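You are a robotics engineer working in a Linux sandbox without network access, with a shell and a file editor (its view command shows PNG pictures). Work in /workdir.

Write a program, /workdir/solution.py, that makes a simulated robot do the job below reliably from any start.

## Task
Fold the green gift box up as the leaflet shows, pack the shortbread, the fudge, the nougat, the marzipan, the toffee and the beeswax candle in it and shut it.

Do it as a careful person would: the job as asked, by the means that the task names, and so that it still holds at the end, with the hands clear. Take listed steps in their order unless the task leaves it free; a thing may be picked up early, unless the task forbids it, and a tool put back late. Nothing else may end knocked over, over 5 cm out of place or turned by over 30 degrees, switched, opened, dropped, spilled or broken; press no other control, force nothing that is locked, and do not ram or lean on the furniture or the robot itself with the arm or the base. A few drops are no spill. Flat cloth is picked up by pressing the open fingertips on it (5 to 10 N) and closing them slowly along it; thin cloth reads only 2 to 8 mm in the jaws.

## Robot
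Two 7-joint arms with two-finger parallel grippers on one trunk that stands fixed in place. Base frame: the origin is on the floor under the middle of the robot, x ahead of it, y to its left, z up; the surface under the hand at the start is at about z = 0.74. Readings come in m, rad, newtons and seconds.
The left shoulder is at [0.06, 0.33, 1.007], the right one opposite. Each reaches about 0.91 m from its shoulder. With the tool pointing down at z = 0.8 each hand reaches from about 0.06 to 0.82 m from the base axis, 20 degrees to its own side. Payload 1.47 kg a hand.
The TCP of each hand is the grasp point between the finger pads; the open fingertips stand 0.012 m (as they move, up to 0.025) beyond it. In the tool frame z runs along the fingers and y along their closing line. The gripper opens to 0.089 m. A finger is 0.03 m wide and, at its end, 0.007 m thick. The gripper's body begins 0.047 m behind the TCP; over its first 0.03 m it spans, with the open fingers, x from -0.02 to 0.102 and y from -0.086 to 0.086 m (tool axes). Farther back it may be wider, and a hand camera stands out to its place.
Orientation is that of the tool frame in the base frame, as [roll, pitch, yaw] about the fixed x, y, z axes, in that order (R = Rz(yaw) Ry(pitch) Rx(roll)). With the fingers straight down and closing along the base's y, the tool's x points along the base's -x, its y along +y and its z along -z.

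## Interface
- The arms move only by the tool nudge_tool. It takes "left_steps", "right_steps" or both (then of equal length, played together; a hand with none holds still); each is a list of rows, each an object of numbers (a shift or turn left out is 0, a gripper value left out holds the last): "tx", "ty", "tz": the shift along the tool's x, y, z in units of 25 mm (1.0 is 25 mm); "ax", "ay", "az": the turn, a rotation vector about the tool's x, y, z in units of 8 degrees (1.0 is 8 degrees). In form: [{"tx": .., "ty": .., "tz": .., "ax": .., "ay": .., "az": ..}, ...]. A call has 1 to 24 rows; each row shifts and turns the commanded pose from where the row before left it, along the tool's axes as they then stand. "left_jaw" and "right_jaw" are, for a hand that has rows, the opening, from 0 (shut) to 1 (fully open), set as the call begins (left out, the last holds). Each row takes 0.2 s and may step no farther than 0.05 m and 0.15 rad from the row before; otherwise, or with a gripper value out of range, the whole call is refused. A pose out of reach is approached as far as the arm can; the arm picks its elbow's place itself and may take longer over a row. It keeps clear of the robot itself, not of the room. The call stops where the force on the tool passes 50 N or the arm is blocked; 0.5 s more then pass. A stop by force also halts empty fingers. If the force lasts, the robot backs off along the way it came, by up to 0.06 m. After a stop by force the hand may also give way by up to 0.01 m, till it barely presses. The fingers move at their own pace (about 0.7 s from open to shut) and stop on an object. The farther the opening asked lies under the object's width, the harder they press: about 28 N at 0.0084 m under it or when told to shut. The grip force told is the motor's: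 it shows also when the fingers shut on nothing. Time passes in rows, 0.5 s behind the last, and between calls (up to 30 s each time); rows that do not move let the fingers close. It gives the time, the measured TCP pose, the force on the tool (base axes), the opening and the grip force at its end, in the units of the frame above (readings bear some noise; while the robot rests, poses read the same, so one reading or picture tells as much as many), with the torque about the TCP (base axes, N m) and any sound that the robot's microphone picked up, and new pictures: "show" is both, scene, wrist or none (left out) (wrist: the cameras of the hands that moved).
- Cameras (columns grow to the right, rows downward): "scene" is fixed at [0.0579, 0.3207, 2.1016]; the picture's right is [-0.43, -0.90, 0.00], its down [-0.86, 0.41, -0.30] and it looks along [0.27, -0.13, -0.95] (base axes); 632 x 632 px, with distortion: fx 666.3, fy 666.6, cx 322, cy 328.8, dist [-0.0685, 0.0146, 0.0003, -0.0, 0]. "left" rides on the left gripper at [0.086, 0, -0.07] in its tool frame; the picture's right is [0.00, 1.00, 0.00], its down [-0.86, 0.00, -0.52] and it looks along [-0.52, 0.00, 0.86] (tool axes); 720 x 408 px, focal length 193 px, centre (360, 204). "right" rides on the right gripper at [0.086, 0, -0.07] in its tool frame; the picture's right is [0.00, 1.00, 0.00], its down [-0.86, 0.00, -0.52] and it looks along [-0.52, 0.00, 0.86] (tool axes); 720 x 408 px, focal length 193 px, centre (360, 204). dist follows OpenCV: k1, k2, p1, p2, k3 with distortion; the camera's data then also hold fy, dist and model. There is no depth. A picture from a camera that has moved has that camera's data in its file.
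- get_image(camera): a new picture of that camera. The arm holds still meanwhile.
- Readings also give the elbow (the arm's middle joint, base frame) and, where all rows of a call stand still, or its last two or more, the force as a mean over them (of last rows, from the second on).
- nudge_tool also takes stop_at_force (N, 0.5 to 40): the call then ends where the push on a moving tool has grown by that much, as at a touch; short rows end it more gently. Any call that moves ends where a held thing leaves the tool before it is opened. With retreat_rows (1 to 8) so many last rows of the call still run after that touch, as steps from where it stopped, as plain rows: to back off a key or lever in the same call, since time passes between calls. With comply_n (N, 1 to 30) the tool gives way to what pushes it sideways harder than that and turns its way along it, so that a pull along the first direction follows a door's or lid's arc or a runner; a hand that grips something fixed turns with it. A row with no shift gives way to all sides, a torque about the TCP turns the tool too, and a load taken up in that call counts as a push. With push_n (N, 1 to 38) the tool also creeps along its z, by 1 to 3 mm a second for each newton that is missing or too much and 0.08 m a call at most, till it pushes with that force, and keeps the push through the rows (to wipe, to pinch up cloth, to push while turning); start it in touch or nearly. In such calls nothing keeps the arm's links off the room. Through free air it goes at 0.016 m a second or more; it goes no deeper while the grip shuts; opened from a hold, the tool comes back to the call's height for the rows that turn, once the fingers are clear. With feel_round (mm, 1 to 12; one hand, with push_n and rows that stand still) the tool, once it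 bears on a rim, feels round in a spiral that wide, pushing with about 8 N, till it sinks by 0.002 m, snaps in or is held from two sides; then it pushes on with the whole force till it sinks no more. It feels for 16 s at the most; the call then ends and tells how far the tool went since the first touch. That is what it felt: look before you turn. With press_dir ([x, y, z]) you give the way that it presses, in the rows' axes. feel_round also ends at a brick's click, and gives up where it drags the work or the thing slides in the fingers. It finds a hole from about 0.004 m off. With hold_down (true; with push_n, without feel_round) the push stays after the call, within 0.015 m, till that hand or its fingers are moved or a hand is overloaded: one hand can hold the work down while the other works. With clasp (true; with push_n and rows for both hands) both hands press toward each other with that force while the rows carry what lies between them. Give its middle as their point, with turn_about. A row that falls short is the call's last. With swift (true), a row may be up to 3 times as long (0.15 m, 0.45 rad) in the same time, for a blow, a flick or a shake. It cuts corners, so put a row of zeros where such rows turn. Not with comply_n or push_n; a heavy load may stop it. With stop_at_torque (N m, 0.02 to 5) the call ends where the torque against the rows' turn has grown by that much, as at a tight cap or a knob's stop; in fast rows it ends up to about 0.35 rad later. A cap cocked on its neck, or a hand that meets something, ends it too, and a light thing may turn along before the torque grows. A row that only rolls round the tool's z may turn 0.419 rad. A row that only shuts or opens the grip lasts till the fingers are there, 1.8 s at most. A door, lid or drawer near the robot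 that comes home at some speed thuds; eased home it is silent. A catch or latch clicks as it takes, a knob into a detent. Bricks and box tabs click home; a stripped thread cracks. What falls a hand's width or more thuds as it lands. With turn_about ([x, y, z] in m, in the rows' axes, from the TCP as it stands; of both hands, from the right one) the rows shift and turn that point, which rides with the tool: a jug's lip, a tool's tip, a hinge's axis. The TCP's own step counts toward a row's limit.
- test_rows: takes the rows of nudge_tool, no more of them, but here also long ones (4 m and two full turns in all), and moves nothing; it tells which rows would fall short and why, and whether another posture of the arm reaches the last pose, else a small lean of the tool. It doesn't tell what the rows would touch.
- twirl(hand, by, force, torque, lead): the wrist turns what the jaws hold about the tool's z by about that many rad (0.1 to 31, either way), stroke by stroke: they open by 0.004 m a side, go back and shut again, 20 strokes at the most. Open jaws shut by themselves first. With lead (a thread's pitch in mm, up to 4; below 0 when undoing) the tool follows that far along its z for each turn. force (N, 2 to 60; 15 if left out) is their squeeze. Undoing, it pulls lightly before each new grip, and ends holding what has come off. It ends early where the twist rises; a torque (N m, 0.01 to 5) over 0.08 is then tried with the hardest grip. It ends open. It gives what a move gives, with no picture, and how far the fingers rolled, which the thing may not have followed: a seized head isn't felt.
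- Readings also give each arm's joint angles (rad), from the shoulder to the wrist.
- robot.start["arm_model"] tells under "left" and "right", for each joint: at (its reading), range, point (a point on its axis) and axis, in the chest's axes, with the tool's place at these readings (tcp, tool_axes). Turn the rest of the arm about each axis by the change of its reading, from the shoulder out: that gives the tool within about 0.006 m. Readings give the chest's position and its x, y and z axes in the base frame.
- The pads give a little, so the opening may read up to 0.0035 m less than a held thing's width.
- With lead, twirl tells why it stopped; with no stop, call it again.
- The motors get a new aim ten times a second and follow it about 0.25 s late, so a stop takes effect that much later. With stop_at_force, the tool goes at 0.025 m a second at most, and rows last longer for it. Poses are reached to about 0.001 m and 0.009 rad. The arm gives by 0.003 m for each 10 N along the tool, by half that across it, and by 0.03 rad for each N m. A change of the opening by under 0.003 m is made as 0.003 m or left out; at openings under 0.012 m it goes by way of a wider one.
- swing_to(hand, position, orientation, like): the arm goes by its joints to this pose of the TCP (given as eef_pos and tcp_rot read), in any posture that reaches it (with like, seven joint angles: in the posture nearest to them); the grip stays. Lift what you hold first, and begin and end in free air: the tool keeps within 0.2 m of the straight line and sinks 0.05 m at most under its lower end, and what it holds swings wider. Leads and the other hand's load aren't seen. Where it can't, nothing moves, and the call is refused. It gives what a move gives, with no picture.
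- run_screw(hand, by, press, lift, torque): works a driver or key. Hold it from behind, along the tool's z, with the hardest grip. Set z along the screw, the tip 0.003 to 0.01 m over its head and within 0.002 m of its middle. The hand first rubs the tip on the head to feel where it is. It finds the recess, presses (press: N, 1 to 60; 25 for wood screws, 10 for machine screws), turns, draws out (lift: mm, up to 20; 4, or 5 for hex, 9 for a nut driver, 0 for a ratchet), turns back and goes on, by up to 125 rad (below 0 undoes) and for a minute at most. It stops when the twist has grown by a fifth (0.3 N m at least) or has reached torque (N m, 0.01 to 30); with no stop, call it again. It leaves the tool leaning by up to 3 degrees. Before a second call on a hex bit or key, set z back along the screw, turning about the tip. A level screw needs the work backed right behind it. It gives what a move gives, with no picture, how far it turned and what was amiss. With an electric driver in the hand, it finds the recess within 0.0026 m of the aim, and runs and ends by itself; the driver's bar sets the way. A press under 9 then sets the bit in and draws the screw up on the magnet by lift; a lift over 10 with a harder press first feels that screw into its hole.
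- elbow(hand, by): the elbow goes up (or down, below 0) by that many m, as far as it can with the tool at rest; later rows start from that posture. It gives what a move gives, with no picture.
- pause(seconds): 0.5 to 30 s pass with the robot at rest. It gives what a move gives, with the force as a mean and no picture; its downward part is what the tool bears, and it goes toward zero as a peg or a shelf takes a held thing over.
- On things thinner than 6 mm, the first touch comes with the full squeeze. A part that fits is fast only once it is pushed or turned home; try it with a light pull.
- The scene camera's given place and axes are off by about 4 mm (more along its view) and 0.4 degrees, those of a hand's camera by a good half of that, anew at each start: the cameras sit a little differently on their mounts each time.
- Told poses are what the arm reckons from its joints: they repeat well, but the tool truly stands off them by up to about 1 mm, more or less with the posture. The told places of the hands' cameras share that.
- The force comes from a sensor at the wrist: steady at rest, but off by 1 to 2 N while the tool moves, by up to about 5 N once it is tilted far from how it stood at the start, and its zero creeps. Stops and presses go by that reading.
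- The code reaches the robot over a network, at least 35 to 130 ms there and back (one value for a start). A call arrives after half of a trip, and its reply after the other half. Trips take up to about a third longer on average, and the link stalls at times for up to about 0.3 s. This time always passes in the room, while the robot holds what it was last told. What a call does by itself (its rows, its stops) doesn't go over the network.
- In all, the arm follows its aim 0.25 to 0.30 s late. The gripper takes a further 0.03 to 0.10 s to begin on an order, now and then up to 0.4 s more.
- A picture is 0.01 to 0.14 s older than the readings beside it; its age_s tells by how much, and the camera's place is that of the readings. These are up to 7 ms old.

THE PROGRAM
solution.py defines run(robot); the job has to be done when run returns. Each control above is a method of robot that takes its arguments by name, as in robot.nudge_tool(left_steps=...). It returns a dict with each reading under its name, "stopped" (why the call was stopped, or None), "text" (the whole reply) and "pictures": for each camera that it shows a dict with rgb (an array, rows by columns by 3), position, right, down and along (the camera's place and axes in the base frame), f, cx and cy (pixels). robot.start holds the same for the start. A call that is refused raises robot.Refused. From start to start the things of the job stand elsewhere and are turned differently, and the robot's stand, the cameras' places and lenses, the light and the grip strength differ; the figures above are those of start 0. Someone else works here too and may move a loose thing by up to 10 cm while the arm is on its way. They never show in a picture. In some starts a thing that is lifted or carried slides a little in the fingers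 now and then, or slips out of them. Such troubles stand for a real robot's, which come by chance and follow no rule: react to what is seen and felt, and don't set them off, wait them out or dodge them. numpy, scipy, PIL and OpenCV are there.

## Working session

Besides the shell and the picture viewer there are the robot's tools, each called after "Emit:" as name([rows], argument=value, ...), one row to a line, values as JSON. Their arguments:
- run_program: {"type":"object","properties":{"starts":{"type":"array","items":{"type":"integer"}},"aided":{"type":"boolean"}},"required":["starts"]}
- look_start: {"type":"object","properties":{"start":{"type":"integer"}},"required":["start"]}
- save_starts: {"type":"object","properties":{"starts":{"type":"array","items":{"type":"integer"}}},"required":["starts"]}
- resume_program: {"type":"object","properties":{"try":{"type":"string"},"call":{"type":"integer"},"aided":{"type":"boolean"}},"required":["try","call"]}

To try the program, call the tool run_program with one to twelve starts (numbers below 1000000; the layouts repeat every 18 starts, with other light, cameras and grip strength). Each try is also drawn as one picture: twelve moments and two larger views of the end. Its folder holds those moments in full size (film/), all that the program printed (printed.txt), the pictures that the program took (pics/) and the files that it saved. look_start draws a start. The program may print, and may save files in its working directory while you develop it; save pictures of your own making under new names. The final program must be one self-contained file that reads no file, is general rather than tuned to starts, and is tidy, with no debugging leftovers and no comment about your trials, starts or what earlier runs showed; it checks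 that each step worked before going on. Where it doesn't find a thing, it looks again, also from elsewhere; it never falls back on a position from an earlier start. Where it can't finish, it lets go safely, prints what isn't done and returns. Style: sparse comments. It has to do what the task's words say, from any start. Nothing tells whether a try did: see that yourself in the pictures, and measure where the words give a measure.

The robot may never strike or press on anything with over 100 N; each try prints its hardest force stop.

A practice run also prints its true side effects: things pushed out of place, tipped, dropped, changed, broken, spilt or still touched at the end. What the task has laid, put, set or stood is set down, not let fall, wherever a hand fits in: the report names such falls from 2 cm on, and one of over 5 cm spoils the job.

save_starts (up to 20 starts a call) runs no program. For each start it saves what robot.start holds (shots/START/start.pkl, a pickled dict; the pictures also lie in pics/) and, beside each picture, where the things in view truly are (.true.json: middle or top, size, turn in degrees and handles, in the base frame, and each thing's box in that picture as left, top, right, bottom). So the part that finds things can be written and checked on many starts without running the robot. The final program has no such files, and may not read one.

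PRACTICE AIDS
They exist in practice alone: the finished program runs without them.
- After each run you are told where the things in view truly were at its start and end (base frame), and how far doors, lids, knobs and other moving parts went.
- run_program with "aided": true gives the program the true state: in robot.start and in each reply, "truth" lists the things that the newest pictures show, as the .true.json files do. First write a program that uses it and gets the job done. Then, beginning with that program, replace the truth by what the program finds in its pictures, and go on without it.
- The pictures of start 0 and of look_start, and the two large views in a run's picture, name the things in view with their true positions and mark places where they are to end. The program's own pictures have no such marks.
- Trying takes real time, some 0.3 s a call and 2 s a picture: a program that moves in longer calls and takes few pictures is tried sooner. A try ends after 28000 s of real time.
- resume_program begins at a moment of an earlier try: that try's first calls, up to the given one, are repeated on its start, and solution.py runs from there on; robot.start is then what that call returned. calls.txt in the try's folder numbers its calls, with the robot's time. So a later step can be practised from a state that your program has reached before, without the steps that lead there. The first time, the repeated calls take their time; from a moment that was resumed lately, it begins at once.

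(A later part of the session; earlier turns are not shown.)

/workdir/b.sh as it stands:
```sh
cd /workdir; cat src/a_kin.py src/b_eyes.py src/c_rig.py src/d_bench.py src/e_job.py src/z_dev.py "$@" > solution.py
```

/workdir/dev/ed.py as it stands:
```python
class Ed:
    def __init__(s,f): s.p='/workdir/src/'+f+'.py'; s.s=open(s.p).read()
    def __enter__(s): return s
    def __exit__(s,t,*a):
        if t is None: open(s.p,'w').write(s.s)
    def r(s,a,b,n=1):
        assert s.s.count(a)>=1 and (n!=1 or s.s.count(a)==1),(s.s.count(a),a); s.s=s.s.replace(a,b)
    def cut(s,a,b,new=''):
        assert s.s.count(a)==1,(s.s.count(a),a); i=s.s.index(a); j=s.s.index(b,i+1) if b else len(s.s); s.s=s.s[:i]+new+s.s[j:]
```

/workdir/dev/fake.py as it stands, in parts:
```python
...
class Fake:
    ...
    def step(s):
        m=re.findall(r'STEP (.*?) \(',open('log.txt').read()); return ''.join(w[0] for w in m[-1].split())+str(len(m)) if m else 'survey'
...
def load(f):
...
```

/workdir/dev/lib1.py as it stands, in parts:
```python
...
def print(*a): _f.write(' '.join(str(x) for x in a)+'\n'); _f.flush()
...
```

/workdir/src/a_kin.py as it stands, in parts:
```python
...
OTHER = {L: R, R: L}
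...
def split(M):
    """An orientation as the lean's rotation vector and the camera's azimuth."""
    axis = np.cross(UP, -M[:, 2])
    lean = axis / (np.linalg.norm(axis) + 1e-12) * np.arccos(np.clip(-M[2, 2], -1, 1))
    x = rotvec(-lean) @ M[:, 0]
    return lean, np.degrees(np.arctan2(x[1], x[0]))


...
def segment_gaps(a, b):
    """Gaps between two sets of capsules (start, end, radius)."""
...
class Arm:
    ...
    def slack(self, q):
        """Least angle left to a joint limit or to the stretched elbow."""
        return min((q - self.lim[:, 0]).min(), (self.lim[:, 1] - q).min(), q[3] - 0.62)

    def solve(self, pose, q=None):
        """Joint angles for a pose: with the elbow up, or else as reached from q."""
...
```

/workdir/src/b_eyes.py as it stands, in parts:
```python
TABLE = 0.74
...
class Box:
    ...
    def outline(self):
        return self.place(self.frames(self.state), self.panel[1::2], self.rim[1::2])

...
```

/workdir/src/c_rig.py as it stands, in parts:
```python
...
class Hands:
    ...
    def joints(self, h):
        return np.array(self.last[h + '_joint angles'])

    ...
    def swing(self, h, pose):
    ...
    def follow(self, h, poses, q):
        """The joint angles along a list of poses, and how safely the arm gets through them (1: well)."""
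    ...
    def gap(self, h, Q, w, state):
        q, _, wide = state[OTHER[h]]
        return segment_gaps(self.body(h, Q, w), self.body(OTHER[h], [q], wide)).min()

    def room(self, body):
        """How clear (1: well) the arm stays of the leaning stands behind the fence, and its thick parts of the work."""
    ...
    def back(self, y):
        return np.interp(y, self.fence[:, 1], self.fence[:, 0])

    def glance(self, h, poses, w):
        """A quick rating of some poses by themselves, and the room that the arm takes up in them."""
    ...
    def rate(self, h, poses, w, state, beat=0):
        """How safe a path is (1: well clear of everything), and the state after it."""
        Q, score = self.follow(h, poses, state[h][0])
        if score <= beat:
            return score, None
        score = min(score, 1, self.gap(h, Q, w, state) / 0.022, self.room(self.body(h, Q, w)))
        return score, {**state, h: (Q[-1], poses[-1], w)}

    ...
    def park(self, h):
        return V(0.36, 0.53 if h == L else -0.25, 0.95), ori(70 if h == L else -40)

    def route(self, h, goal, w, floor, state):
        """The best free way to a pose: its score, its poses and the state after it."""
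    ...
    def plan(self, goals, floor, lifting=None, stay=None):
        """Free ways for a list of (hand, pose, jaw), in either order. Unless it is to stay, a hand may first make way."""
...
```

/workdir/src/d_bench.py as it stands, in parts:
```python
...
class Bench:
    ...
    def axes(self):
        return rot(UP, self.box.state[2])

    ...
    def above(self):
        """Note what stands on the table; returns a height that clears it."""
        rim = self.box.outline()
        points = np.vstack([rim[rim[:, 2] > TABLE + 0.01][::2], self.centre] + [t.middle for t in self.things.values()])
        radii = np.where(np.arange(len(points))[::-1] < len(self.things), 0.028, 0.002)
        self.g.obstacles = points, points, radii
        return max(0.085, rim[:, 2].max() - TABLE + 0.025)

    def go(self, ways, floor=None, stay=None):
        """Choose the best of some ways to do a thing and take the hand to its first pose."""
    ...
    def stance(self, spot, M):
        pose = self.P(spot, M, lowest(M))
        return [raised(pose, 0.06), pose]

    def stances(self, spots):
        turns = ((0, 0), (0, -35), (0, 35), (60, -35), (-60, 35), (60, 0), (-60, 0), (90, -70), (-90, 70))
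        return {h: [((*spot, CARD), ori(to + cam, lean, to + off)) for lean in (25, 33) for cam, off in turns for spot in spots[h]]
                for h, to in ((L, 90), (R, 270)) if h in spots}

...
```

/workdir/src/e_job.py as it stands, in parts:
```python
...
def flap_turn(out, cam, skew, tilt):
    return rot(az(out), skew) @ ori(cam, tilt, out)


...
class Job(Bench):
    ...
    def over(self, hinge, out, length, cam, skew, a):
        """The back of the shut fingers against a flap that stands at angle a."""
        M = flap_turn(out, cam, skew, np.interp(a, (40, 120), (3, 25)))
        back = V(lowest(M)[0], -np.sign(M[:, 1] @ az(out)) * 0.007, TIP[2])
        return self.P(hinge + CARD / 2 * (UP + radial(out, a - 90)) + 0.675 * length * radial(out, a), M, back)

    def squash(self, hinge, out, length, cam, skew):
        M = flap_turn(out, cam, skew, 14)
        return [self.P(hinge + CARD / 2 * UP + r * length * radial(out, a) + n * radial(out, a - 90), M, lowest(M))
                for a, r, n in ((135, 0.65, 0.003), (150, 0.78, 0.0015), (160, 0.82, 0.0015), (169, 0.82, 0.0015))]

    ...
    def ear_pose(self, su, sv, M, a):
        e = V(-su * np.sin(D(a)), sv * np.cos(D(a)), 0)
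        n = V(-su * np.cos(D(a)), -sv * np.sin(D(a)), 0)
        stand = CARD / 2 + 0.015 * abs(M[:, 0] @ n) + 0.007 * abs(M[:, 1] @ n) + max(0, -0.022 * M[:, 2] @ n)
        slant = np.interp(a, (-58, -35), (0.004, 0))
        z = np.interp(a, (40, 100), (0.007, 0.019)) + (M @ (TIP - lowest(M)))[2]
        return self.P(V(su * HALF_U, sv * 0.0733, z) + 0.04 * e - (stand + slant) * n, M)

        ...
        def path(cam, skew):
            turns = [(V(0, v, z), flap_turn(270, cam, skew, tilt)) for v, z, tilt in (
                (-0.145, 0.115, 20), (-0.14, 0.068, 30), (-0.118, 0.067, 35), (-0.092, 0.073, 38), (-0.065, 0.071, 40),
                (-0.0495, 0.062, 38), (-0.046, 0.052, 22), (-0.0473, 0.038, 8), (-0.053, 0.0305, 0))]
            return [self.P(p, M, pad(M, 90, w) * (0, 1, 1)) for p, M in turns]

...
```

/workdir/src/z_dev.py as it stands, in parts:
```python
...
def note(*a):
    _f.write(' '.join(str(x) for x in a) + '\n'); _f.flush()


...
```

```bash
cd /workdir; export OMP_NUM_THREADS=1; python - <<'E'
import sys; sys.path.insert(0,'dev')
from ed import Ed
with Ed('c_rig') as e:
    e.r('''    def state(self):
''','''    def straighten(self, h):
        """Bring an elbow that has drifted back up, if there is room for that."""
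        q, goal, w = self.joints(h), self.arm[h].solve(self.cmd[h]), self.jaw[h]
        if not -0.3 < q[2] < 1 and goal is not None and self.arm[h].slack(goal) > 0.1:
            Q = np.linspace(q, goal, 9)
            body = self.body(h, Q, w)
            if self.room(body, True) > 1 and self.gap(h, Q, w, self.state()) > 0.02 and body[1][:, 2].min() > TABLE + 0.07:
                note('straighten', h, q.round(2))  # DEV
                self.swing(h, self.cmd[h])

    def state(self):
''')
    e.r('''    def room(self, body):
        """How clear (1: well) the arm stays of the leaning stands behind the fence, and its thick parts of the work."""''',
'''    def room(self, body, fingers=False):
        """How clear (1: well) the arm stays of the leaning stands behind the fence and, with or without its fingers, of the work."""''')
    e.cut("        thick = (body[2] > 0.02)","        return min((before",'''        low = ((body[2] > 0.02) | fingers) & (np.minimum(body[0], body[1])[:, 2] - body[2] < self.obstacles[0][:, 2].max() + 0.03)
        work = segment_gaps([x[low] for x in body], self.obstacles).min(initial=1)
''')
    e.r("def rate(self, h, poses, w, state, beat=0):","def rate(self, h, poses, w, state, beat=0, fingers=False):")
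    e.r("self.room(self.body(h, Q, w)))\n        return score, {","self.room(self.body(h, Q, w), fingers))\n        return score, {")
    e.r("    def route(self, h, goal, w, floor, state):","    def route(self, h, goal, w, state):")
    e.r('''        best = 0, None, None
        for via in [None] + vias + [self.park(h)]:
''','''        best, clear = (0, None, None), max(0.085, self.obstacles[0][:, 2].max() - TABLE + 0.025)
        for via, floor in product([None] + vias + [self.park(h)], (0.072, clear) if self.carrying else (clear, 0.075)):
''')
    e.r("self.rate(h, way + [goal], w, state, best[0])","self.rate(h, way + [goal], w, state, best[0], floor < clear)")
    e.r("def plan(self, goals, floor, lifting=None, stay=None):","def plan(self, goals, lifting=None, stay=None):")
    e.r("self.route(h, goal, w, floor, state)","self.route(h, goal, w, state)")
with Ed('d_bench') as e:
    e.r('''    def above(self):
        """Note what stands on the table; returns a height that clears it."""''','''    def take_stock(self):
        """Tell the planner what stands on the table."""''')
    e.r("        return max(0.085, rim[:, 2].max() - TABLE + 0.025)\n",'''        for h in (L, R):
            self.g.straighten(h)
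''')
    e.r('''    def go(self, ways, floor=None, stay=None):''','''    def go(self, ways, stay=None):''')
    e.r('''        g, clear, best = self.g, self.above(), (-9, None, None, 0)
''','''        g, best = self.g, (-9, None, None, 0)
        self.take_stock()
''')
    e.r("way.jaw)], floor or clear, stay=stay)","way.jaw)], stay=stay)")
    e.r("        g, floor, rated, pairs = self.g, self.above(), {}, []\n","        g, rated, pairs = self.g, {}, []\n        self.take_stock()\n")
    e.r("for h, poses, w in work], floor,","for h, poses, w in work],")
with Ed('e_job') as e:
    e.r("enumerate(poses)], 0.075, R)","enumerate(poses)], R)")
    e.r("self.above()","self.take_stock()")
    e.r("None, 0)], 0.072)","None, 0)])")
E
sh b.sh; time python dev/fake.py
```

```text
0 t=181 n=69+30 cpu=12 gap=0.019 LRLR|R(.44,.28,7)R|L|L|R/.15|R| FAILED the arms cannot reach this fold []
1 t=607 n=273+105 cpu=19 gap=0.011 LRLR|R(.45,.17,4)R|L|L|R|R|R|R|R|R.34L(.46,.06,4)R|R.62|L|R|L|LR|RR|RR|RR|RR|RR|RRR|LLR []
2 t=630 n=272+101 cpu=22 gap=0.003 LRLR|R(.36,.22,9)|L|L|R|R|R|R|R|R.34L(.41,.13,9)R|R.62|L|R.50/.42|L|LR|RR|RR|RR|RR|RR|RRR|LLR ['ftnw12:gap']
3 t=600 n=272+105 cpu=24 gap=0.011 LRLR|R(.40,.16,6)R|L|L|R|R|R|R|R|R.34L(.43,.08,6)R|R.62|L|R/.22|L|LR|RR|RR|RR|RR|RR|RRR|LLR []
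4 t=630 n=279+105 cpu=29 gap=-0.002 LRLR|R(.37,.22,-2)R|L/.40|L|R.68|R|R|R/.20|R|R.34L(.40,.11,6)R|R.62|L|R.41/.42|L|LR|RR|RR|RR|RR|RR|RRR|LLR ['ftnw12:gap']
5 t=610 n=276+105 cpu=18 gap=0.008 LR/.22LR/.16|R(.54,.22,9)R|L|L|L|R|L.59|R|R|R.34L(.55,.12,5)R|R.62|L|R/.22|L.58|LR|RR|RR|R/.19R|RR|RR|R/.16RR|LLR []
6 t=608 n=275+105 cpu=20 gap=0.003 LRLR|R(.47,.24,5)R|L|L|L|R|L.29|R|R|R.34L(.46,.13,5)R|R.62|L|R/.22|L|LR|RR|RR|RR|RR|RR|RRR|LLR ['fae6:gap']
7 t=613 n=276+105 cpu=97 gap=0.010 LRLR|R(.37,.15,2)R|L|L|R.51|R|R|R/.20|R|R.34L(.41,.06,6)R|R.62|L|R.59/.20|L|LR|RR|RR|RR|RR|R/.16R|RRR|LLR []
8 t=583 n=268+105 cpu=28 gap=0.011 LRLR|R(.45,.11,7)R|L.69|L|L|R|R|R|R|R.34L(.45,.04,7)R|R.62|L|R|L|LR|RR|RR|RR|RR|RR|RRR|LLR []
9 t=591 n=273+105 cpu=24 gap=0.002 LRLR|R(.54,.20,6)R|L|L|L|R|L.43|R|R|R.34L(.49,.13,6)R|R.62|L|R/.22|L.65|LR|RR|RR|RR|RR|RR|RRR|LLR ['fae6:gap']
10 t=617 n=278+105 cpu=35 gap=0.011 LRLR|R(.37,.16,4)R|L|L|R|R|R|R/.20|R|R.34L(.40,.07,8)R|R.62|L|R.36/.20|L|LR|RR|RR|RR|RR|RR|RRR|LLR []
11 t=570 n=268+105 cpu=18 gap=0.011 LR/.22LR/.16|R(.53,.21,10)R|L|L|L|R|L/.15|R|R|R.34L(.53,.12,10)R|R.62|L|R/.20|L.65|LR|RR|RR|RR|RR|RR|RRR|LLR []
12 t=583 n=270+105 cpu=26 gap=0.011 LRLR|R(.49,.16,4)R|L|L|L|R|R|R|R|R.34L(.49,.06,4)R|R.62|L|R|L|LR|RR|RR|RR|RR|RR|RRR|LLR []
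13 t=592 n=273+105 cpu=19 gap=0.002 LRLR|R(.45,.22,9)L|L|L|R|R|L.43|R|R|R.34L(.45,.11,9)R|R.62|L|R|L|LR|RR|RR|RR|RR|RR|RRR|LLR ['fae6:gap']
14 t=600 n=273+105 cpu=26 gap=0.011 LRLR|R(.46,.21,5)R|L|L|R|R|R|R|R|R.34L(.48,.10,5)R|R.62|L|R|L.65|LR|RR|RR|RR|RR|RR|RRR|LLR []
15 t=610 n=272+105 cpu=35 gap=0.011 LRLR|R(.45,.12,0)R|L|L|L|R|R|R|R|R.34L(.45,.03,4)R|R.62|L|R|L|LR|RR|RR|RR|RR|RR|RRR|LLR []
16 t=624 n=279+105 cpu=18 gap=0.011 LRLR|R(.52,.22,4)R|L|L|L|R|L|R|R|R.34L(.52,.12,8)R|R.62|L|R/.22|L.65|LR|RR|RR|RR|RR|RR|RRR|LLR []
17 t=638 n=275+101 cpu=26 gap=0.011 LRLR|R(.40,.21,2)|L|L|R|R|R.16|R|R|R.34L(.41,.11,2)R|R.62|L|R/.22|L|LR|RR|RR|R/.34R|RR|RR|RRR|LLR []
real	4m20.501s
user	8m12.416s
sys	0m5.712s
```

```bash
cd /workdir; export OMP_NUM_THREADS=1; cat > dev/why2.py <<'E'
# python dev/why2.py start stepnumber : details of the pair search
import sys,os; sys.path.insert(0,'/workdir/dev')
import fake, numpy as np
i=int(sys.argv[1]); os.makedirs(f'/tmp/dry/w{i}',exist_ok=True); os.chdir(f'/tmp/dry/w{i}'); f=fake.Fake(i); G=fake.load(f); B=G['Bench']; H=G['Hands']; sg=G['segment_gaps']; OTHER=G['OTHER']; split=G['split']
def lim(g,h,keys,w):
    q=g.arm[h].solve(keys[0],g.joints(h))
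    Q,s=(None,0) if q is None else g.follow(h,keys,q)
    if not Q: return 'noik',None
    a=g.arm[h]; Q=np.array(Q); s=np.minimum(Q-a.lim[:,0],a.lim[:,1]-Q); s[:,3]=np.minimum(s[:,3],Q[:,3]-.62); s=s.min(0)
    b=g.body(h,Q,w); th=b[2]>.02; W=sg([x[th] for x in b],g.obstacles).min(1)
    return f"[j{s.argmin()} {s.min():.2f} q5 {np.abs(Q[:,5]).min():.2f} q2 {Q[0,2]:.1f} room {g.room(b):.1f} work{np.flatnonzero(th)[W.argmin()]%25} {W.min()*1000:.0f}]",b
def d(j,M): l,c=split(j.axes.T@M); return f'cam {c:.0f} lean {np.degrees(np.linalg.norm(l)):.0f} to {np.degrees(np.arctan2(l[1],l[0]))-90:.0f}'
old=B.pair
def pair(j,ways,stances):
    if not f.step().endswith(sys.argv[2]): return old(j,ways,stances)
    g=j.g; j.take_stock(); print(j.box.state[:3],g.back(j.box.state[1]),g.joints('right'),g.joints('left'))
    for h in {w.hand for w in ways}:
        o=OTHER[h]; S=[(s,g.glance(o,j.stance(*s)[1:],0)) for s in stances[o]]; print(h,'stances ok',sum(x[1][0]>.5 for x in S),len(S))
        W=[(w,g.glance(h,w.keys,w.jaw)) for w in ways if w.hand==h]; print(' ways ok',sum(x[1][0]>.5 for x in W),len(W))
        P=[]
        for w,(a,b) in W:
            for s,(c,e) in S:
                if min(a,c)>0.1: x=sg(b,e); P.append((min(a,c,x.min()/.025),w,s,x.min(),np.unravel_index(x.argmin(),x.shape)))
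        P.sort(key=lambda x:-x[0]+x[1].cost)
        for p,w,s,x,k in P[:4]:
            r=g.plan([(o,j.stance(*s)[0],0),(h,w.keys[0],w.jaw)],j.held and j.held[0])[0]
            print(f'  {p:.2f} plan {r:.2f} gap {x*1000:.0f} key{k[0]//25} {k[0]%25}-{k[1]}',d(j,w.keys[1][1]),lim(g,h,w.keys,w.jaw)[0],s[0][:2],d(j,j.stance(*s)[1][1]),lim(g,o,j.stance(*s)[1:],0)[0])
        if not P:
            for w,_ in sorted(W,key=lambda x:-x[1][0])[:4]: print('  ',d(j,w.keys[1][1]),lim(g,h,w.keys,w.jaw)[0])
    sys.exit()
B.pair=pair
G['run'](f)
E
(python dev/why2.py 0 fae6; python dev/why2.py 17 fae6; python dev/why2.py 6 fae6 ) > /tmp/w1.txt & python dev/why2.py 4 ftnw12;  python dev/why2.py 10 ftnw12; wait; cat /tmp/w1.txt
```

```text
[0.403 0.113 6.373] 0.5681053261167253 [0.927 0.75  0.204 1.728 0.774 0.276 1.795] [-0.403  0.201  0.406  2.174 -0.079  0.92   1.737]
left stances ok 31 54
 ways ok 0 10
   cam -91 lean 24 to -102 [j3 -0.10 q5 0.29 q2 0.6 room 0.0 work13 0]
   cam 89 lean 24 to -102 [j3 -0.10 q5 0.29 q2 0.6 room 5.6 work14 45]
   cam -89 lean 24 to -258 [j3 -0.18 q5 0.23 q2 0.2 room 9.5 work13 76]
   cam 91 lean 24 to -258 [j3 -0.18 q5 0.23 q2 0.2 room 13.1 work15 105]
right stances ok 45 54
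 ways ok 6 10
  0.26 plan 1.00 gap 7 key4 10-1 cam 89 lean 24 to -102 [j3 1.04 q5 0.10 q2 -0.2 room 5.6 work14 44] (0.04, 0.24) cam 90 lean 25 to 55 [j3 0.75 q5 0.84 q2 0.4 room 2.5 work20 20]
  0.26 plan 0.73 gap 7 key4 10-1 cam 89 lean 24 to -102 [j3 1.04 q5 0.10 q2 -0.2 room 5.6 work14 44] (0.03, 0.2) cam 90 lean 33 to 55 [j3 0.79 q5 0.93 q2 0.4 room 1.4 work20 11]
  0.26 plan 1.00 gap 7 key4 10-1 cam 89 lean 24 to -102 [j3 1.04 q5 0.10 q2 -0.2 room 5.6 work14 44] (0.03, 0.2) cam 150 lean 33 to 55 [j3 0.77 q5 0.92 q2 0.4 room 2.3 work20 18]
  0.26 plan 1.00 gap 6 key4 10-1 cam 89 lean 24 to -102 [j3 1.04 q5 0.10 q2 -0.2 room 5.6 work14 44] (0.04, 0.24) cam 150 lean 25 to 55 [j3 0.74 q5 0.83 q2 0.4 room 4.8 work20 38]
[0.401 0.074 7.847] 0.5779840884816481 [0.853 0.662 0.256 1.875 0.888 0.254 1.629] [-0.074  0.167  0.147  2.2    0.01   0.908  1.774]
right stances ok 47 54
 ways ok 6 10
  0.75 plan 1.00 gap 19 key4 10-1 cam -91 lean 13 to -113 [j6 0.24 q5 0.31 q2 -0.3 room 2.1 work13 17] (0.04, 0.24) cam 30 lean 33 to -235 [j3 0.42 q5 0.46 q2 0.0 room 6.7 work20 54]
  0.49 plan 1.00 gap 12 key4 10-1 cam -91 lean 13 to -113 [j6 0.24 q5 0.31 q2 -0.3 room 2.1 work13 17] (0.04, 0.24) cam 30 lean 25 to 90 [j3 0.49 q5 0.59 q2 0.1 room 6.0 work20 48]
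  0.48 plan 1.00 gap 12 key0 14-9 cam -91 lean 13 to -113 [j6 0.24 q5 0.31 q2 -0.3 room 2.1 work13 17] (0.04, 0.24) cam 30 lean 25 to -235 [j3 0.42 q5 0.33 q2 0.1 room 6.2 work20 50]
  0.49 plan 1.00 gap 12 key4 10-1 cam 89 lean 13 to -113 [j3 1.03 q5 0.31 q2 -0.3 room 8.3 work14 67] (0.04, 0.24) cam 30 lean 25 to 90 [j3 0.49 q5 0.59 q2 0.1 room 6.0 work20 48]
left stances ok 39 54
 ways ok 0 10
  0.20 plan 0.79 gap 5 key5 20-20 cam 89 lean 24 to -102 [j3 0.02 q5 0.47 q2 0.4 room 5.6 work14 45] (0.03, 0.17) cam -90 lean 33 to -90 [j3 1.08 q5 0.38 q2 0.2 room 3.1 work13 24]
  0.20 plan 1.00 gap 15 key5 21-21 cam 89 lean 24 to -102 [j3 0.02 q5 0.47 q2 0.4 room 5.6 work14 45] (0.03, 0.17) cam -90 lean 33 to -55 [j3 0.70 q5 0.94 q2 0.1 room 2.9 work15 23]
  0.20 plan 0.71 gap 10 key5 21-21 cam 89 lean 24 to -102 [j3 0.02 q5 0.47 q2 0.4 room 5.6 work14 45] (0.03, 0.17) cam -150 lean 33 to -55 [j6 0.15 q5 0.89 q2 0.1 room 0.5 work15 4]
  0.20 plan 1.00 gap 5 key5 21-20 cam 89 lean 24 to -102 [j3 0.02 q5 0.47 q2 0.4 room 5.6 work14 45] (0.03, 0.17) cam -150 lean 33 to -90 [j6 0.34 q5 0.40 q2 0.2 room 1.1 work15 9]
[0.44  0.282 6.72 ] 0.6352217030997966 [ 0.945  0.508  0.107  1.762 -0.271  0.785  1.888] [-0.04   0.197 -0.303  2.492  1.06   0.533  0.404]
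right stances ok 45 54
 ways ok 0 36
   cam -90 lean 10 to 0 noik
   cam -45 lean 10 to 0 noik
   cam -135 lean 10 to 0 noik
   cam -0 lean 10 to 0 noik
left stances ok 31 54
 ways ok 2 36
  0.04 plan 0.06 gap 1 key4 15-15 cam 135 lean 10 to 30 [j6 0.51 q5 0.79 q2 -0.3 room 0.6 work20 24] (0, -0.1) cam -90 lean 33 to -125 [j6 0.55 q5 0.08 q2 0.2 room 3.4 work20 27]
  0.01 plan 0.10 gap 0 key5 16-16 cam 135 lean 10 to 30 [j6 0.51 q5 0.79 q2 -0.3 room 0.6 work20 24] (0, -0.1) cam -30 lean 33 to -125 [j3 1.16 q5 0.09 q2 0.2 room 6.3 work15 50]
  -0.25 plan 1.00 gap -6 key4 13-15 cam 135 lean 10 to 30 [j6 0.51 q5 0.79 q2 -0.3 room 0.6 work20 24] (-0.035, -0.02) cam -90 lean 25 to -125 [j6 0.40 q5 0.25 q2 0.1 room 1.8 work20 15]
  -0.29 plan 0.10 gap -7 key5 15-15 cam 135 lean 10 to -35 [j6 0.33 q5 0.84 q2 -0.3 room 0.2 work20 28] (0, -0.1) cam -30 lean 33 to -125 [j3 1.16 q5 0.09 q2 0.2 room 6.3 work15 50]
[0.399 0.228 2.149] 0.5914723858989261 [ 1.005  0.316  0.069  2.051 -0.267  0.702  2.016] [ 0.12   0.234 -0.417  2.424  0.771  0.786  1.731]
left stances ok 28 54
 ways ok 2 36
  0.17 plan 1.00 gap 4 key5 13-15 cam 135 lean 10 to -35 [j6 0.24 q5 0.81 q2 -0.3 room 0.3 work20 28] (-0.035, -0.02) cam -90 lean 33 to -125 [j6 0.05 q5 0.15 q2 -0.1 room 0.7 work20 6]
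  0.19 plan 1.00 gap 5 key4 13-15 cam 135 lean 10 to 30 [j6 0.44 q5 0.74 q2 -0.3 room 0.3 work20 24] (-0.035, -0.02) cam -90 lean 33 to -125 [j6 0.05 q5 0.15 q2 -0.1 room 0.7 work20 6]
  0.04 plan 0.41 gap 1 key4 15-15 cam 135 lean 10 to 30 [j6 0.44 q5 0.74 q2 -0.3 room 0.3 work20 24] (0, -0.1) cam -90 lean 33 to -125 [j6 0.30 q5 0.25 q2 -0.0 room 3.0 work13 24]
  0.01 plan 0.19 gap 0 key5 16-16 cam 135 lean 10 to 30 [j6 0.44 q5 0.74 q2 -0.3 room 0.3 work20 24] (0, -0.1) cam -30 lean 33 to -125 [j3 0.86 q5 0.26 q2 0.0 room 5.9 work20 47]
right stances ok 44 54
 ways ok 1 36
  0.59 plan 1.00 gap 52 key6 20-20 cam -180 lean 10 to -70 [j6 0.52 q5 0.72 q2 0.1 room 0.6 work15 30] (0, 0.05) cam 90 lean 25 to 90 [j3 0.49 q5 0.60 q2 -0.3 room 2.6 work15 21]
  0.59 plan 1.00 gap 129 key6 20-14 cam -180 lean 10 to -70 [j6 0.52 q5 0.72 q2 0.1 room 0.6 work15 30] (0.04, 0.15) cam 90 lean 25 to 90 [j3 0.70 q5 0.77 q2 -0.4 room 9.8 work20 78]
  0.59 plan 1.00 gap 32 key6 20-14 cam -180 lean 10 to -70 [j6 0.52 q5 0.72 q2 0.1 room 0.6 work15 30] (0, 0.05) cam 90 lean 25 to 55 [j3 0.67 q5 0.84 q2 -0.3 room 1.5 work20 12]
  0.59 plan 1.00 gap 117 key6 20-14 cam -180 lean 10 to -70 [j6 0.52 q5 0.72 q2 0.1 room 0.6 work15 30] (0.04, 0.15) cam 90 lean 25 to 55 [j3 0.88 q5 0.98 q2 -0.4 room 8.6 work20 69]
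[0.469 0.236 4.584] 0.6772366129181975 [ 0.809  0.437  0.163  1.885 -0.304  0.735  2.662] [ 0.069  0.212 -0.1    2.447  0.838  0.636  0.899]
left stances ok 31 54
 ways ok 6 36
  0.25 plan 0.91 gap 6 key5 15-15 cam 45 lean 10 to -70 [j3 0.96 q5 0.82 q2 -0.2 room 0.7 work15 31] (-0.035, -0.02) cam -90 lean 25 to -125 [j6 0.40 q5 0.20 q2 0.2 room 1.8 work20 15]
  0.04 plan 0.20 gap 1 key4 15-15 cam 135 lean 10 to 30 [j6 0.43 q5 0.83 q2 -0.1 room 1.1 work20 24] (0, -0.1) cam -90 lean 33 to -125 [j6 0.57 q5 0.11 q2 0.3 room 3.0 work13 24]
  -0.00 plan 0.20 gap -0 key5 16-16 cam 135 lean 10 to 0 [j6 0.36 q5 0.90 q2 -0.1 room 0.5 work20 26] (0, -0.1) cam -90 lean 33 to -125 [j6 0.57 q5 0.11 q2 0.3 room 3.0 work13 24]
  -0.00 plan 0.26 gap -0 key5 15-15 cam 135 lean 10 to 0 [j6 0.36 q5 0.90 q2 -0.1 room 0.5 work20 26] (0, -0.1) cam -30 lean 33 to -125 [j3 1.08 q5 0.12 q2 0.3 room 6.3 work15 50]
right stances ok 39 54
 ways ok 0 36
   cam -90 lean 10 to 0 noik
   cam -45 lean 10 to 0 noik
   cam -135 lean 10 to 0 noik
   cam -0 lean 10 to 0 noik
```

```bash
cd /workdir; export OMP_NUM_THREADS=1; cat > dev/why3.py <<'E'
exec(open('/workdir/dev/why2.py').read().split('old=B.pair')[0])
old=B.pair
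def pair(j,ways,stances):
    if not f.step().endswith('fae6'): return old(j,ways,stances)
    g=j.g; j.take_stock(); print(j.box.state[:3],g.back(j.box.state[1]),g.back(j.box.state[1]-.1))
    for to in (-55,-70,-80):
      for lean in (15,22,30):
        out=[]
        for cam in range(0,360,30):
            M=G['ori'](cam,lean,to); keys=[j.ear_pose(1,-1,M,a) for a in (-58,-20,20,60,110,163)]; keys=[G['raised'](keys[0],.06)]+keys
            s=g.glance('right',keys,0)[0]; out.append((s,cam,lim(g,'right',keys,0)[0]))
        print(to,lean,' '.join(f'{s:.2f} {c} {l}' for s,c,l in sorted(out)[::-1][:2]))
    sys.exit()
B.pair=pair
G['run'](f)
E
python dev/why3.py 0 > /tmp/w1.txt & python dev/why3.py 6; wait; cat /tmp/w1.txt; grep -h "^ear\|see (.*ear\| ear t" runs/038_*/log.txt | cut -c1-170 | head -70
```

```text
[0.469 0.236 4.584] 0.6772366129181975 0.6692366129181975
-55 15 -9.00 330 noik -9.00 300 noik
-55 22 -9.00 330 noik -9.00 300 noik
-55 30 -9.00 330 noik -9.00 300 noik
-70 15 -9.00 330 noik -9.00 300 noik
-70 22 -1.21 150 [j3 -0.15 q5 0.83 q2 0.3 room -2.8 work15 29] -1.27 330 [j3 -0.15 q5 0.83 q2 0.3 room -7.9 work20 29]
-70 30 -0.77 120 [j3 -0.09 q5 0.79 q2 0.4 room -5.2 work15 28] -0.79 300 [j3 -0.09 q5 0.79 q2 0.4 room -6.7 work13 21]
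-80 15 -0.40 150 [j3 0.06 q5 0.78 q2 0.3 room -0.4 work15 27] -0.64 120 [j3 -0.08 q5 0.78 q2 0.3 room 0.8 work15 25]
-80 22 -1.02 210 [j6 -0.12 q5 0.70 q2 0.3 room -1.3 work15 29] -1.09 120 [j3 0.17 q5 0.70 q2 0.3 room -1.1 work15 25]
-80 30 -2.56 120 [j3 0.31 q5 0.63 q2 0.4 room -2.6 work15 25] -2.66 240 [j3 0.28 q5 0.63 q2 0.4 room -2.7 work15 25]
[0.44  0.282 6.72 ] 0.6352217030997966 0.6392217030997966
-55 15 -9.00 330 noik -9.00 300 noik
-55 22 -9.00 330 noik -9.00 300 noik
-55 30 -9.00 330 noik -9.00 300 noik
-70 15 -9.00 330 noik -9.00 300 noik
-70 22 -9.00 330 noik -9.00 300 noik
-70 30 -9.00 330 noik -9.00 300 noik
-80 15 -9.00 330 noik -9.00 300 noik
-80 22 -0.27 330 [j3 -0.03 q5 0.73 q2 0.3 room -6.2 work20 27] -0.29 150 [j3 -0.03 q5 0.73 q2 0.3 room 0.1 work15 27]
-80 30 -0.19 210 [j6 -0.02 q5 0.64 q2 0.4 room -0.6 work15 24] -0.65 150 [j3 0.19 q5 0.65 q2 0.4 room -0.7 work15 25]
#33 see ('near side',) t=60.7 agree=[115.  19.] d=[0.8 0.3 0.5] err [ 0.1 -1.4 -0.2] ns=89 nfe=-38(+38) nbe=-38(+38)
ear 1 1 90.0 [ 0. 10. -0.]
#75 ear t=124.5 l p=[71.2 39.3 20.4] F=[-0.8  0.4 -0.1]  
#78 see ('far side', 'far back ear') t=126.9 agree=[162.  33.] d=[0.7 1.1 0.1] err [ 0.2 -1.6 -0.3] ns=89 nfe=-38? nbe=-38? fs=81 ffe=-32 fbe=87(-9)
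ear -1 1 -90.0 [ -0. -10.   0.]
#88 ear t=144.6 r p=[-68.8  39.4  20.1] F=[ 1.  -0.2 -0.1]  
#91 see ('near side', 'near back ear') t=147.0 agree=[149.  15.] d=[ 0.5 -1.2  0.3] err [ 0.5 -2.6 -0. ] ns=82 nfe=-38? nbe=84(-5) fs=81? ffe=-32? fbe=87
ear -1 -1 -90.0 [ -0. -10.   0.]
#97 ear t=157.2 r p=[-68.7 -40.4  20.1] F=[ 0.8 -0.6  0.4]  
#100 see ('near side', 'near front ear') t=159.6 agree=[180.  14.] d=[-0.6  0.2 -0.2] err [ 0.5 -0.7 -0.2] ns=82? nfe=81(-3) nbe=84(-5)? fs=81? ffe=-32? fbe=87
ear 1 -1 -90.0 [ 9.  3. -0.]
#105 ear t=169.7 r p=[ 73.2 -39.5  21.3] F=[-0.5 -0.8  0. ]  
#108 see ('far side', 'far front ear') t=172.3 agree=[167.  18.] d=[ 0.3 -0.9 -0.1] err [ 0.7 -1.2 -0.2] ns=82? nfe=81? nbe=84(-5)? fs=81(-5)? ffe=84(+14) fbe=87
#38 see ('near side',) t=66.6 agree=[144.  40.] d=[ 3.4 -0.2  1. ] err [-1.4 -1.3  0.1] ns=87(+77) nfe=-34(+34) nbe=-34(+34)
ear 1 1 90.0 [ 0. 10. -0.]
#75 ear t=120.6 l p=[70.9 40.7 20.5] F=[-0.7  0.3  0.4]  
#78 see ('far side', 'far back ear') t=123.0 agree=[159.  23.] d=[0.5 0.5 0.3] err [-0.  -1.9 -0.1] ns=87 nfe=-34? nbe=-34? fs=82 ffe=-33 fbe=86(-9)
ear -1 1 90.0 [ 5. -9.  0.]
#83 ear t=132.5 l p=[-67.8  40.8  22. ] F=[ 0.4 -0.6 -0.3]  
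#86 see ('near side', 'near back ear') t=135.1 agree=[155.  28.] d=[-0.7  1.2  0. ] err [-0.1 -1.4  0. ] ns=82 nfe=-34? nbe=82(-12) fs=82 ffe=-33 fbe=86(-4)?
ear -1 -1 -90.0 [ -0. -10.   0.]
#95 ear t=151.2 r p=[-69.1 -39.8  21.3] F=[0.1 0.1 0.5]  
#98 see ('near side', 'near front ear') t=153.8 agree=[160.  23.] d=[-0.6 -0.1 -0. ] err [ 0.7 -0.6 -0.1] ns=78 nfe=81(-4) nbe=82 fs=82 ffe=-33? fbe=86
ear 1 -1 140.0 [19.  7. -0.]
#104 ear t=167.5 r p=[ 70.  -40.   26.1] F=[-0.2 -0.4 -0.2]  
#107 see ('far side', 'far front ear') t=169.9 agree=[127.  13.] d=[-0.6 -0.1  0. ] err [-1.2 -0.1 -0.2] ns=78 nfe=81? nbe=82 fs=76 ffe=79(+11) fbe=86
#32 see ('near side',) t=56.9 agree=[151.  22.] d=[3.9 3.4 0.5] err [1.  0.6 0.3] ns=89 nfe=-39(+39) nbe=-39(+39)
ear 1 1 90.0 [ 0. 10. -0.]
#71 ear t=123.3 l p=[69.2 39.  20. ] F=[-0.8 -0.2 -0.2]  
#74 see ('far side', 'far back ear') t=125.7 agree=[152.  44.] d=[-0.5 -2.1  0.2] err [-0.5 -2.1  0.2] ns=89 nfe=-39 nbe=-39? fs=82 ffe=-35? fbe=83(-6)
ear -1 1 -90.0 [ -0. -10.   0.]
#83 ear t=141.0 r p=[-69.3  39.   19.9] F=[0.9 0.4 0.1]  
#86 see ('near side', 'near back ear') t=143.6 agree=[155.  14.] d=[ 0.4 -1.5  0.1] err [ 0.4 -1.8  0.2] ns=82 nfe=-39? nbe=84(-3) fs=82? ffe=-35? fbe=83
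ear -1 -1 -90.0 [ -0. -10.   0.]
#95 ear t=170.9 r p=[-69.3 -40.5  19.9] F=[ 0.7 -1.  -0.1]  
#98 see ('near side', 'near front ear') t=173.3 agree=[173.  20.] d=[ 0.3 -0.3  0.1] err [0.1 0.4 0.4] ns=78 nfe=82(-4) nbe=84 fs=82 ffe=-35? fbe=83
ear 1 -1 140.0 [19.  7. -0.]
#104 ear t=187.6 r p=[ 69.8 -39.9  24.9] F=[-0.7  0.3  0.8]  
#107 see ('far side', 'far front ear') t=190.0 agree=[142.  19.] d=[-0.3  0.2 -0.1] err [-0.8  0.5  0.1] ns=78 nfe=82? nbe=84 fs=77 ffe=79 fbe=83
#244 see ('near wing',) t=392.9 agree=[222.  13.] d=[ 0.  -0.5 -0.1] err [-0.1 -0.4 -0.2] base=39 fw=89? wt=82? iw=97? ns=89 nfe=90? nbe=85 nwg=95 fs=89? ffe=90? fbe=84 f
#33 see ('near side',) t=59.9 agree=[153.  16.] d=[1.4 1.6 0.1] err [-0.6 -0.6 -0. ] ns=89(+70) nfe=-39(+39) nbe=-39(+39)
ear 1 1 90.0 [ 0. 10. -0.]
#71 ear t=119.4 l p=[70.3 40.6 19.3] F=[-0.6 -0.3  0. ]  
#74 see ('far side', 'far back ear') t=121.8 agree=[173.  17.] d=[0.2 1.2 0. ] err [-1.6 -1.7 -0.3] ns=89 nfe=-39 nbe=-39? fs=82 ffe=-35? fbe=86
ear -1 1 -45.0 [ -0. -10.   0.]
#85 ear t=141.7 r p=[-66.9  39.7  21.1] F=[0.8 0.4 0.1]  
#88 see ('near side', 'near back ear') t=144.3 agree=[157.  15.] d=[-1.2 -0.9 -0.5] err [-0.6 -1.8 -0.2] ns=82 nfe=-39? nbe=82 fs=82? ffe=-35? fbe=86
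ear -1 -1 -90.0 [ 6. -8.  0.]
#93 ear t=153.8 r p=[-70.2 -40.1  20.8] F=[ 0.4 -0.2  0.5]  
#96 see ('near side', 'near front ear') t=156.2 agree=[171.  18.] d=[-0.3  0.2 -0.1] err [ 0.2 -0.5  0.3] ns=82? nfe=82(+17) nbe=82(-4)? fs=82? ffe=-35? fbe=86
ear 1 -1 -90.0 [ 6.  8. -0.]
#101 ear t=166.0 r p=[ 69.8 -40.8  21.2] F=[-0.6 -0.1  0.3]  
#104 see ('far side', 'far front ear') t=168.4 agree=[167.  18.] d=[ 0.2 -0.2  0. ] err [-0.  -0.6  0.3] ns=82? nfe=82? nbe=82(-4)? fs=82(-4)? ffe=81 fbe=86
#244 see ('near wing',) t=370.0 agree=[181.  15.] d=[-0.  -0.2  0. ] err [-0.9 -1.1 -0.2] base=38 fw=89? wt=85? iw=94? ns=89 nfe=90? nbe=85 nwg=94 fs=90 ffe=90? fbe=85 fw
#43 see ('near side',) t=78.5 agree=[108.  75.] d=[44.   4.3  5.8] err [-21.5  -2.1  -0.8] ns=40(+89)
#58 see ('near side',) t=100.6 agree=[143.  28.] d=[ 0.9  0.2 -0. ] err [-0.6 -0.8  0.4] ns=88(+76) nfe=-37(+37) nbe=-37(+37)
ear 1 1 90.0 [ 0. 10. -0.]
#101 ear t=176.9 l p=[69.5 37.7 20.8] F=[-0.6 -0.1 -0.1]  
#104 see ('far side', 'far back ear') t=179.4 agree=[163.  36.] d=[0.3 0.9 0.1] err [-0.9 -2.  -0.1] ns=88 nfe=-37 nbe=-37? fs=81 ffe=-32 fbe=83(-9)
ear -1 1 -45.0 [ -0. -10.   0.]
#113 ear t=195.2 r p=[-66.8  40.7  22.3] F=[ 0.3 -0.2  0.2]  
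#116 see ('near side', 'near back ear') t=197.8 agree=[149.  10.] d=[-0.8 -0.  -0.4] err [-0.8 -2.5 -0.3] ns=81 nfe=-37? nbe=82(-6) fs=81 ffe=-32? fbe=83
ear -1 -1 -45.0 [ -0. -10.   0.]
#121 ear t=207.3 r p=[-64.1 -40.1  22. ] F=[ 0.8 -0.8 -0.3]  
#124 see ('near side', 'near front ear') t=209.7 agree=[190.   9.] d=[ 0.3 -0.3  0.2] err [-0.1 -1.3 -0. ] ns=80 nfe=79 nbe=82(-3)? fs=81? ffe=-32? fbe=83
ear 1 -1 -90.0 [ 0. 10. -0.]
#129 ear t=219.5 r p=[ 70.3 -38.8  20.6] F=[-0.3 -0.6  0.1]  
#132 see ('far side', 'far front ear') t=221.9 agree=[167.  16.] d=[-0.2 -0.7 -0.2] err [-0.2 -0.6 -0.1] ns=80? nfe=79? nbe=82(-4)? fs=76 ffe=82(-3) fbe=83
#33 see ('near side',) t=57.9 agree=[125.  11.] d=[5.  1.3 0.5] err [ 0.6  1.3 -0.3] ns=80 nfe=-8(+8) nbe=-8(+8)
ear 1 1 90.0 [ 0. 10. -0.]
```

```bash
cd /workdir; export OMP_NUM_THREADS=1; python dev/why.py 3 'locking' | tr ']' '\n' & python dev/why.py 3 'creasing the back' | tr ']' '\n' > /tmp/w1.txt; wait; cat /tmp/w1.txt
```

```text
[j3 0.86 q5 0.63 room 8.5 work15 99 gap 167
 [j3 0.82 q5 0.49 room 7.0 work15 60 gap 165
 [j3 0.85 q5 0.49 room 7.5 work15 47 gap 148
 [j3 0.88 q5 0.48 room 5.6 work15 39 gap 126
 [j3 0.93 q5 0.45 room 2.5 work20 20 gap 101
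 [j3 0.97 q5 0.41 room 0.3 work20 3 gap 83
 [j3 1.02 q5 0.43 room 0.6 work20 4 gap 58
 [j3 1.16 q5 0.61 room 1.0 work20 8 gap 40
 [j3 1.25 q5 0.74 room 1.3 work20 11 gap 37

[j3 0.88 q5 0.64 room 10.7 work20 103 gap 187
 [j3 0.90 q5 0.55 room 9.2 work20 55 gap 168
 [j3 0.97 q5 0.67 room 12.2 work20 113 gap 151
 [j3 1.14 q5 0.76 room 16.9 work13 137 gap 92
 [j6 1.04 q5 0.80 room 20.1 work13 147 gap 14
```

```bash
cd /workdir; export OMP_NUM_THREADS=1; python - <<'E'
import sys; sys.path.insert(0,'dev')
from ed import Ed
with Ed('b_eyes') as e:
    e.r('''    def spread(self, angle):''','''    def hangs_on(self, name):
        """For each point of the outline, whether it moves with that crease."""
        moves = []
        for own, parent in zip(self.names, self.parent):
            moves.append(own == name or (parent >= 0 and moves[parent]))
        return np.array(moves)[self.panel[1::2]]

    def spread(self, angle):''')
with Ed('c_rig') as e:
    e.r("self.obstacles = self.carrying = None","self.obstacles = self.yielding = self.carrying = None")
    e.r('''    def room(self, body, fingers=False):
        """How clear (1: well) the arm stays of the leaning stands behind the fence and, with or without its fingers, of the work."""''',
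'''    def room(self, body, fingers=False, folding=False):
        """How clear (1: well) an arm stays of the leaning stands behind the fence, and of the work that it isn't folding."""''')
    e.r("work = segment_gaps([x[low] for x in body], self.obstacles).min(initial=1)","work = (segment_gaps([x[low] for x in body], self.obstacles) + folding * self.yielding).min(initial=1)")
    e.r("def glance(self, h, poses, w):","def glance(self, h, poses, w, **how):")
    e.r("min(score, self.room(body), 1)","min(score, self.room(body, **how), 1)")
    e.r("beat=0, fingers=False):","beat=0, **how):")
    e.r("self.room(self.body(h, Q, w), fingers))","self.room(self.body(h, Q, w), **how))")
    e.r("best[0], floor < clear)","best[0], fingers=floor < clear)")
    e.r("self.room(body, True)","self.room(body, fingers=True)")
with Ed('d_bench') as e:
    e.cut("        rim = self.box.outline()\n        points","        for h in (L, R):\n            self.g.straighten",'''        rim, things = self.box.outline(), [t.middle for t in self.things.values()]
        high = np.r_[0, np.flatnonzero(rim[:, 2] > TABLE + 0.01)[::2]]
        points = np.vstack([rim[high]] + things)
        self.g.obstacles = points, points, np.repeat((0.002, 0.028), (len(high), len(things)))
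        self.g.yielding = np.r_[self.box.hangs_on(self.creases[0])[high], np.zeros(len(things))]
''')
    e.r("self.box, self.things, self.held, self.last_seen = self.eyes.box, {}, None, None","self.box, self.things, self.held, self.last_seen = self.eyes.box, {}, None, None\n        self.doing, self.creases = 'finding the box', ['near side']")
    e.r("score, body = g.glance(way.hand, way.keys, way.jaw)","score, body = g.glance(way.hand, way.keys, way.jaw, folding=True)")
    e.r("more, state = g.rate(h, poses, w, state)","more, state = g.rate(h, poses, w, state, folding=h != holder)")
with Ed('e_job') as e:
    e.r("    doing, creases = 'finding the box', ()\n\n","")
    e.r("self.creases = end + ' side', name","self.creases = name, end + ' side'")
    e.r("for t in (0, 35, 70, -30)]","for t in (0, 35, 70, -30, -60)]")
    e.r("R: [(0, -0.05), (-0.035, -0.02), (0, -0.1)]}","R: [(0, -0.05), (-0.035, -0.02), (-0.06, -0.115)]}")
    e.r("def over(self, hinge, out, length, cam, skew, a):","def over(self, hinge, out, length, cam, skew, tilt, a):")
    e.r("(40, 120), (3, 25)))","(40, 120), (3, tilt)))")
    e.r("def squash(self, hinge, out, length, cam, skew):\n        M = flap_turn(out, cam, skew, 14)","def squash(self, hinge, out, length, cam, skew, tilt):\n        M = flap_turn(out, cam, skew, min(tilt, 14))")
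    e.r("for skew, h, cam in product((0, 12, -12, 24, -24), [OTHER[h] for h in spots], (out + 90, out - 90)):","for skew, tilt, h, cam in product((0, 12, -12, 24, -24), (25, 13), [OTHER[h] for h in spots], (out + 90, out - 90)):")
    e.r("(hinge, out, length, cam, skew)","(hinge, out, length, cam, skew, tilt)",2)
    e.r("keys, (cam, skew), abs(skew) / 60 + 0.02","keys, how[3:], (abs(skew) + 25 - tilt) / 60 + 0.02")
    e.r("h, (cam, skew) = way.hand, way.detail","h, (cam, skew, tilt) = way.hand, way.detail")
E
sh b.sh; time python dev/fake.py
```

```text
0 t=620 n=276+105 cpu=20 gap=0.011 LRLR|R(.44,.28,7)R|L|L|R/.27|R|L|R|R|RL(.45,.19,7)R|R.62|L|L/.40|L|LR|RR|RR|RR|RR|RR|RRR|LLR []
1 t=588 n=269+105 cpu=22 gap=0.011 LRLR|R(.45,.17,4)R|L|L|L|R|R|R|R|RL(.46,.06,4)R|R.62|L|R|L|LR|RR|RR|RR|RR|RR|RRR|LLR []
2 t=611 n=270+101 cpu=25 gap=0.011 LRLR|R(.36,.22,9)|L|L|R|R|R|R|R|RL(.41,.13,9)R|R.62|L|R/.40|L|LR|RR|RR|RR|RR|RR|RRR|LLR []
3 t=591 n=270+105 cpu=27 gap=0.011 LRLR|R(.40,.16,6)R|L|L|R|R|R|R|R|RL(.43,.08,6)R|R.62|L|R/.20|L|LR|RR|RR|RR|RR|RR|RRR|LLR []
4 t=618 n=276+105 cpu=35 gap=0.011 LRLR|R(.37,.22,-2)R|L/.40|L|R|R|R|R/.20|R|R/.17L(.40,.11,6)R|R.62|L|R/.40|L|LR|RR|RR|RR|RR|RR|RRR|LLR []
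5 t=597 n=274+105 cpu=26 gap=0.011 LR/.22LR/.16|R(.54,.22,9)R|L|L|L|R|L|R|R|RL(.55,.12,5)R|R.62|L|R/.20|L.62|LR|RR|RR|R/.19R|RR|RR|R/.16RR|LLR []
6 t=592 n=272+105 cpu=22 gap=0.011 LRLR|R(.47,.24,5)R|L|L|L|R|L|R|R|RL(.46,.13,5)R|R.62|L|R/.22|L.65|LR|RR|RR|RR|RR|RR|RRR|LLR []
7 t=615 n=276+105 cpu=103 gap=0.011 LRLR|R(.37,.15,2)R|L|L|R.51|R|R/.17|R/.20|R|RL(.41,.06,6)R|R.62|L|R/.20|L|LR|RR|RR|RR|RR|R/.16R|RRR|LLR []
8 t=583 n=268+105 cpu=32 gap=0.011 LRLR|R(.45,.11,7)R|L.69|L|L|R|R|R|R|RL(.45,.04,7)R|R.62|L|R|L|LR|RR|RR|RR|RR|RR|RRR|LLR []
9 t=578 n=271+105 cpu=27 gap=0.011 LRLR|R(.54,.20,6)R|L|L|L|R|L|R|R|RL(.49,.13,6)R.68|R.62|L|R/.20|L.65|LR|RR|RR|RR|RR|RR|RRR|LLR []
10 t=612 n=277+105 cpu=40 gap=0.011 LRLR|R(.37,.16,4)R|L|L|R|R|R/.17|R|R|R/.17L(.40,.07,8)R|R.62|L|R/.20|L|LR|RR|RR|RR|RR|RR|RRR|LLR []
11 t=568 n=268+105 cpu=21 gap=0.011 LR/.22LR/.16|R(.53,.21,10)R|L|L|L|R|L|R|R|RL(.53,.12,10)R|R.62|L|R/.20|L.65|LR|RR|RR|RR|RR|RR|RRR|LLR []
12 t=583 n=270+105 cpu=30 gap=0.011 LRLR|R(.49,.16,4)R|L|L|L|R|R|R|R|RL(.49,.06,4)R|R.62|L|R|L|LR|RR|RR|RR|RR|RR|RRR|LLR []
13 t=596 n=273+105 cpu=22 gap=0.011 LRLR|R(.45,.22,9)L|L|L|L|R|L|R|R|RL(.45,.11,9)R|R.62|L|R|L|LR|RR|RR|RR|RR|RR|RRR|LLR []
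14 t=597 n=271+105 cpu=30 gap=0.011 LRLR|R(.46,.21,5)R|L|L|L|R|R|R|R|RL(.48,.10,5)R|R.62|L|R|L.65|LR|RR|RR|RR|RR|RR|RRR|LLR []
15 t=610 n=272+105 cpu=43 gap=0.011 LRLR|R(.45,.12,0)R|L|L|L|R|R|R|R|RL(.45,.03,4)R|R.62|L|R|L|LR|RR|RR|RR|RR|RR|RRR|LLR []
16 t=614 n=276+105 cpu=23 gap=0.011 LRLR|R(.52,.22,4)R|L|L|L|R|L|R|R|RL(.52,.12,8)L|R.62|L|R/.20|L.65|LR|RR|RR|RR|RR|RR|RRR|LLR []
17 t=626 n=273+101 cpu=32 gap=0.011 LRLR|R(.40,.21,2)|L|L|R|R|L|R|R|RL(.41,.11,2)R|R.62|L|R/.20|L|LR|RR|RR|R/.34R|RR|RR|RRR|LLR []
real	5m3.994s
user	9m34.918s
sys	0m5.800s
```

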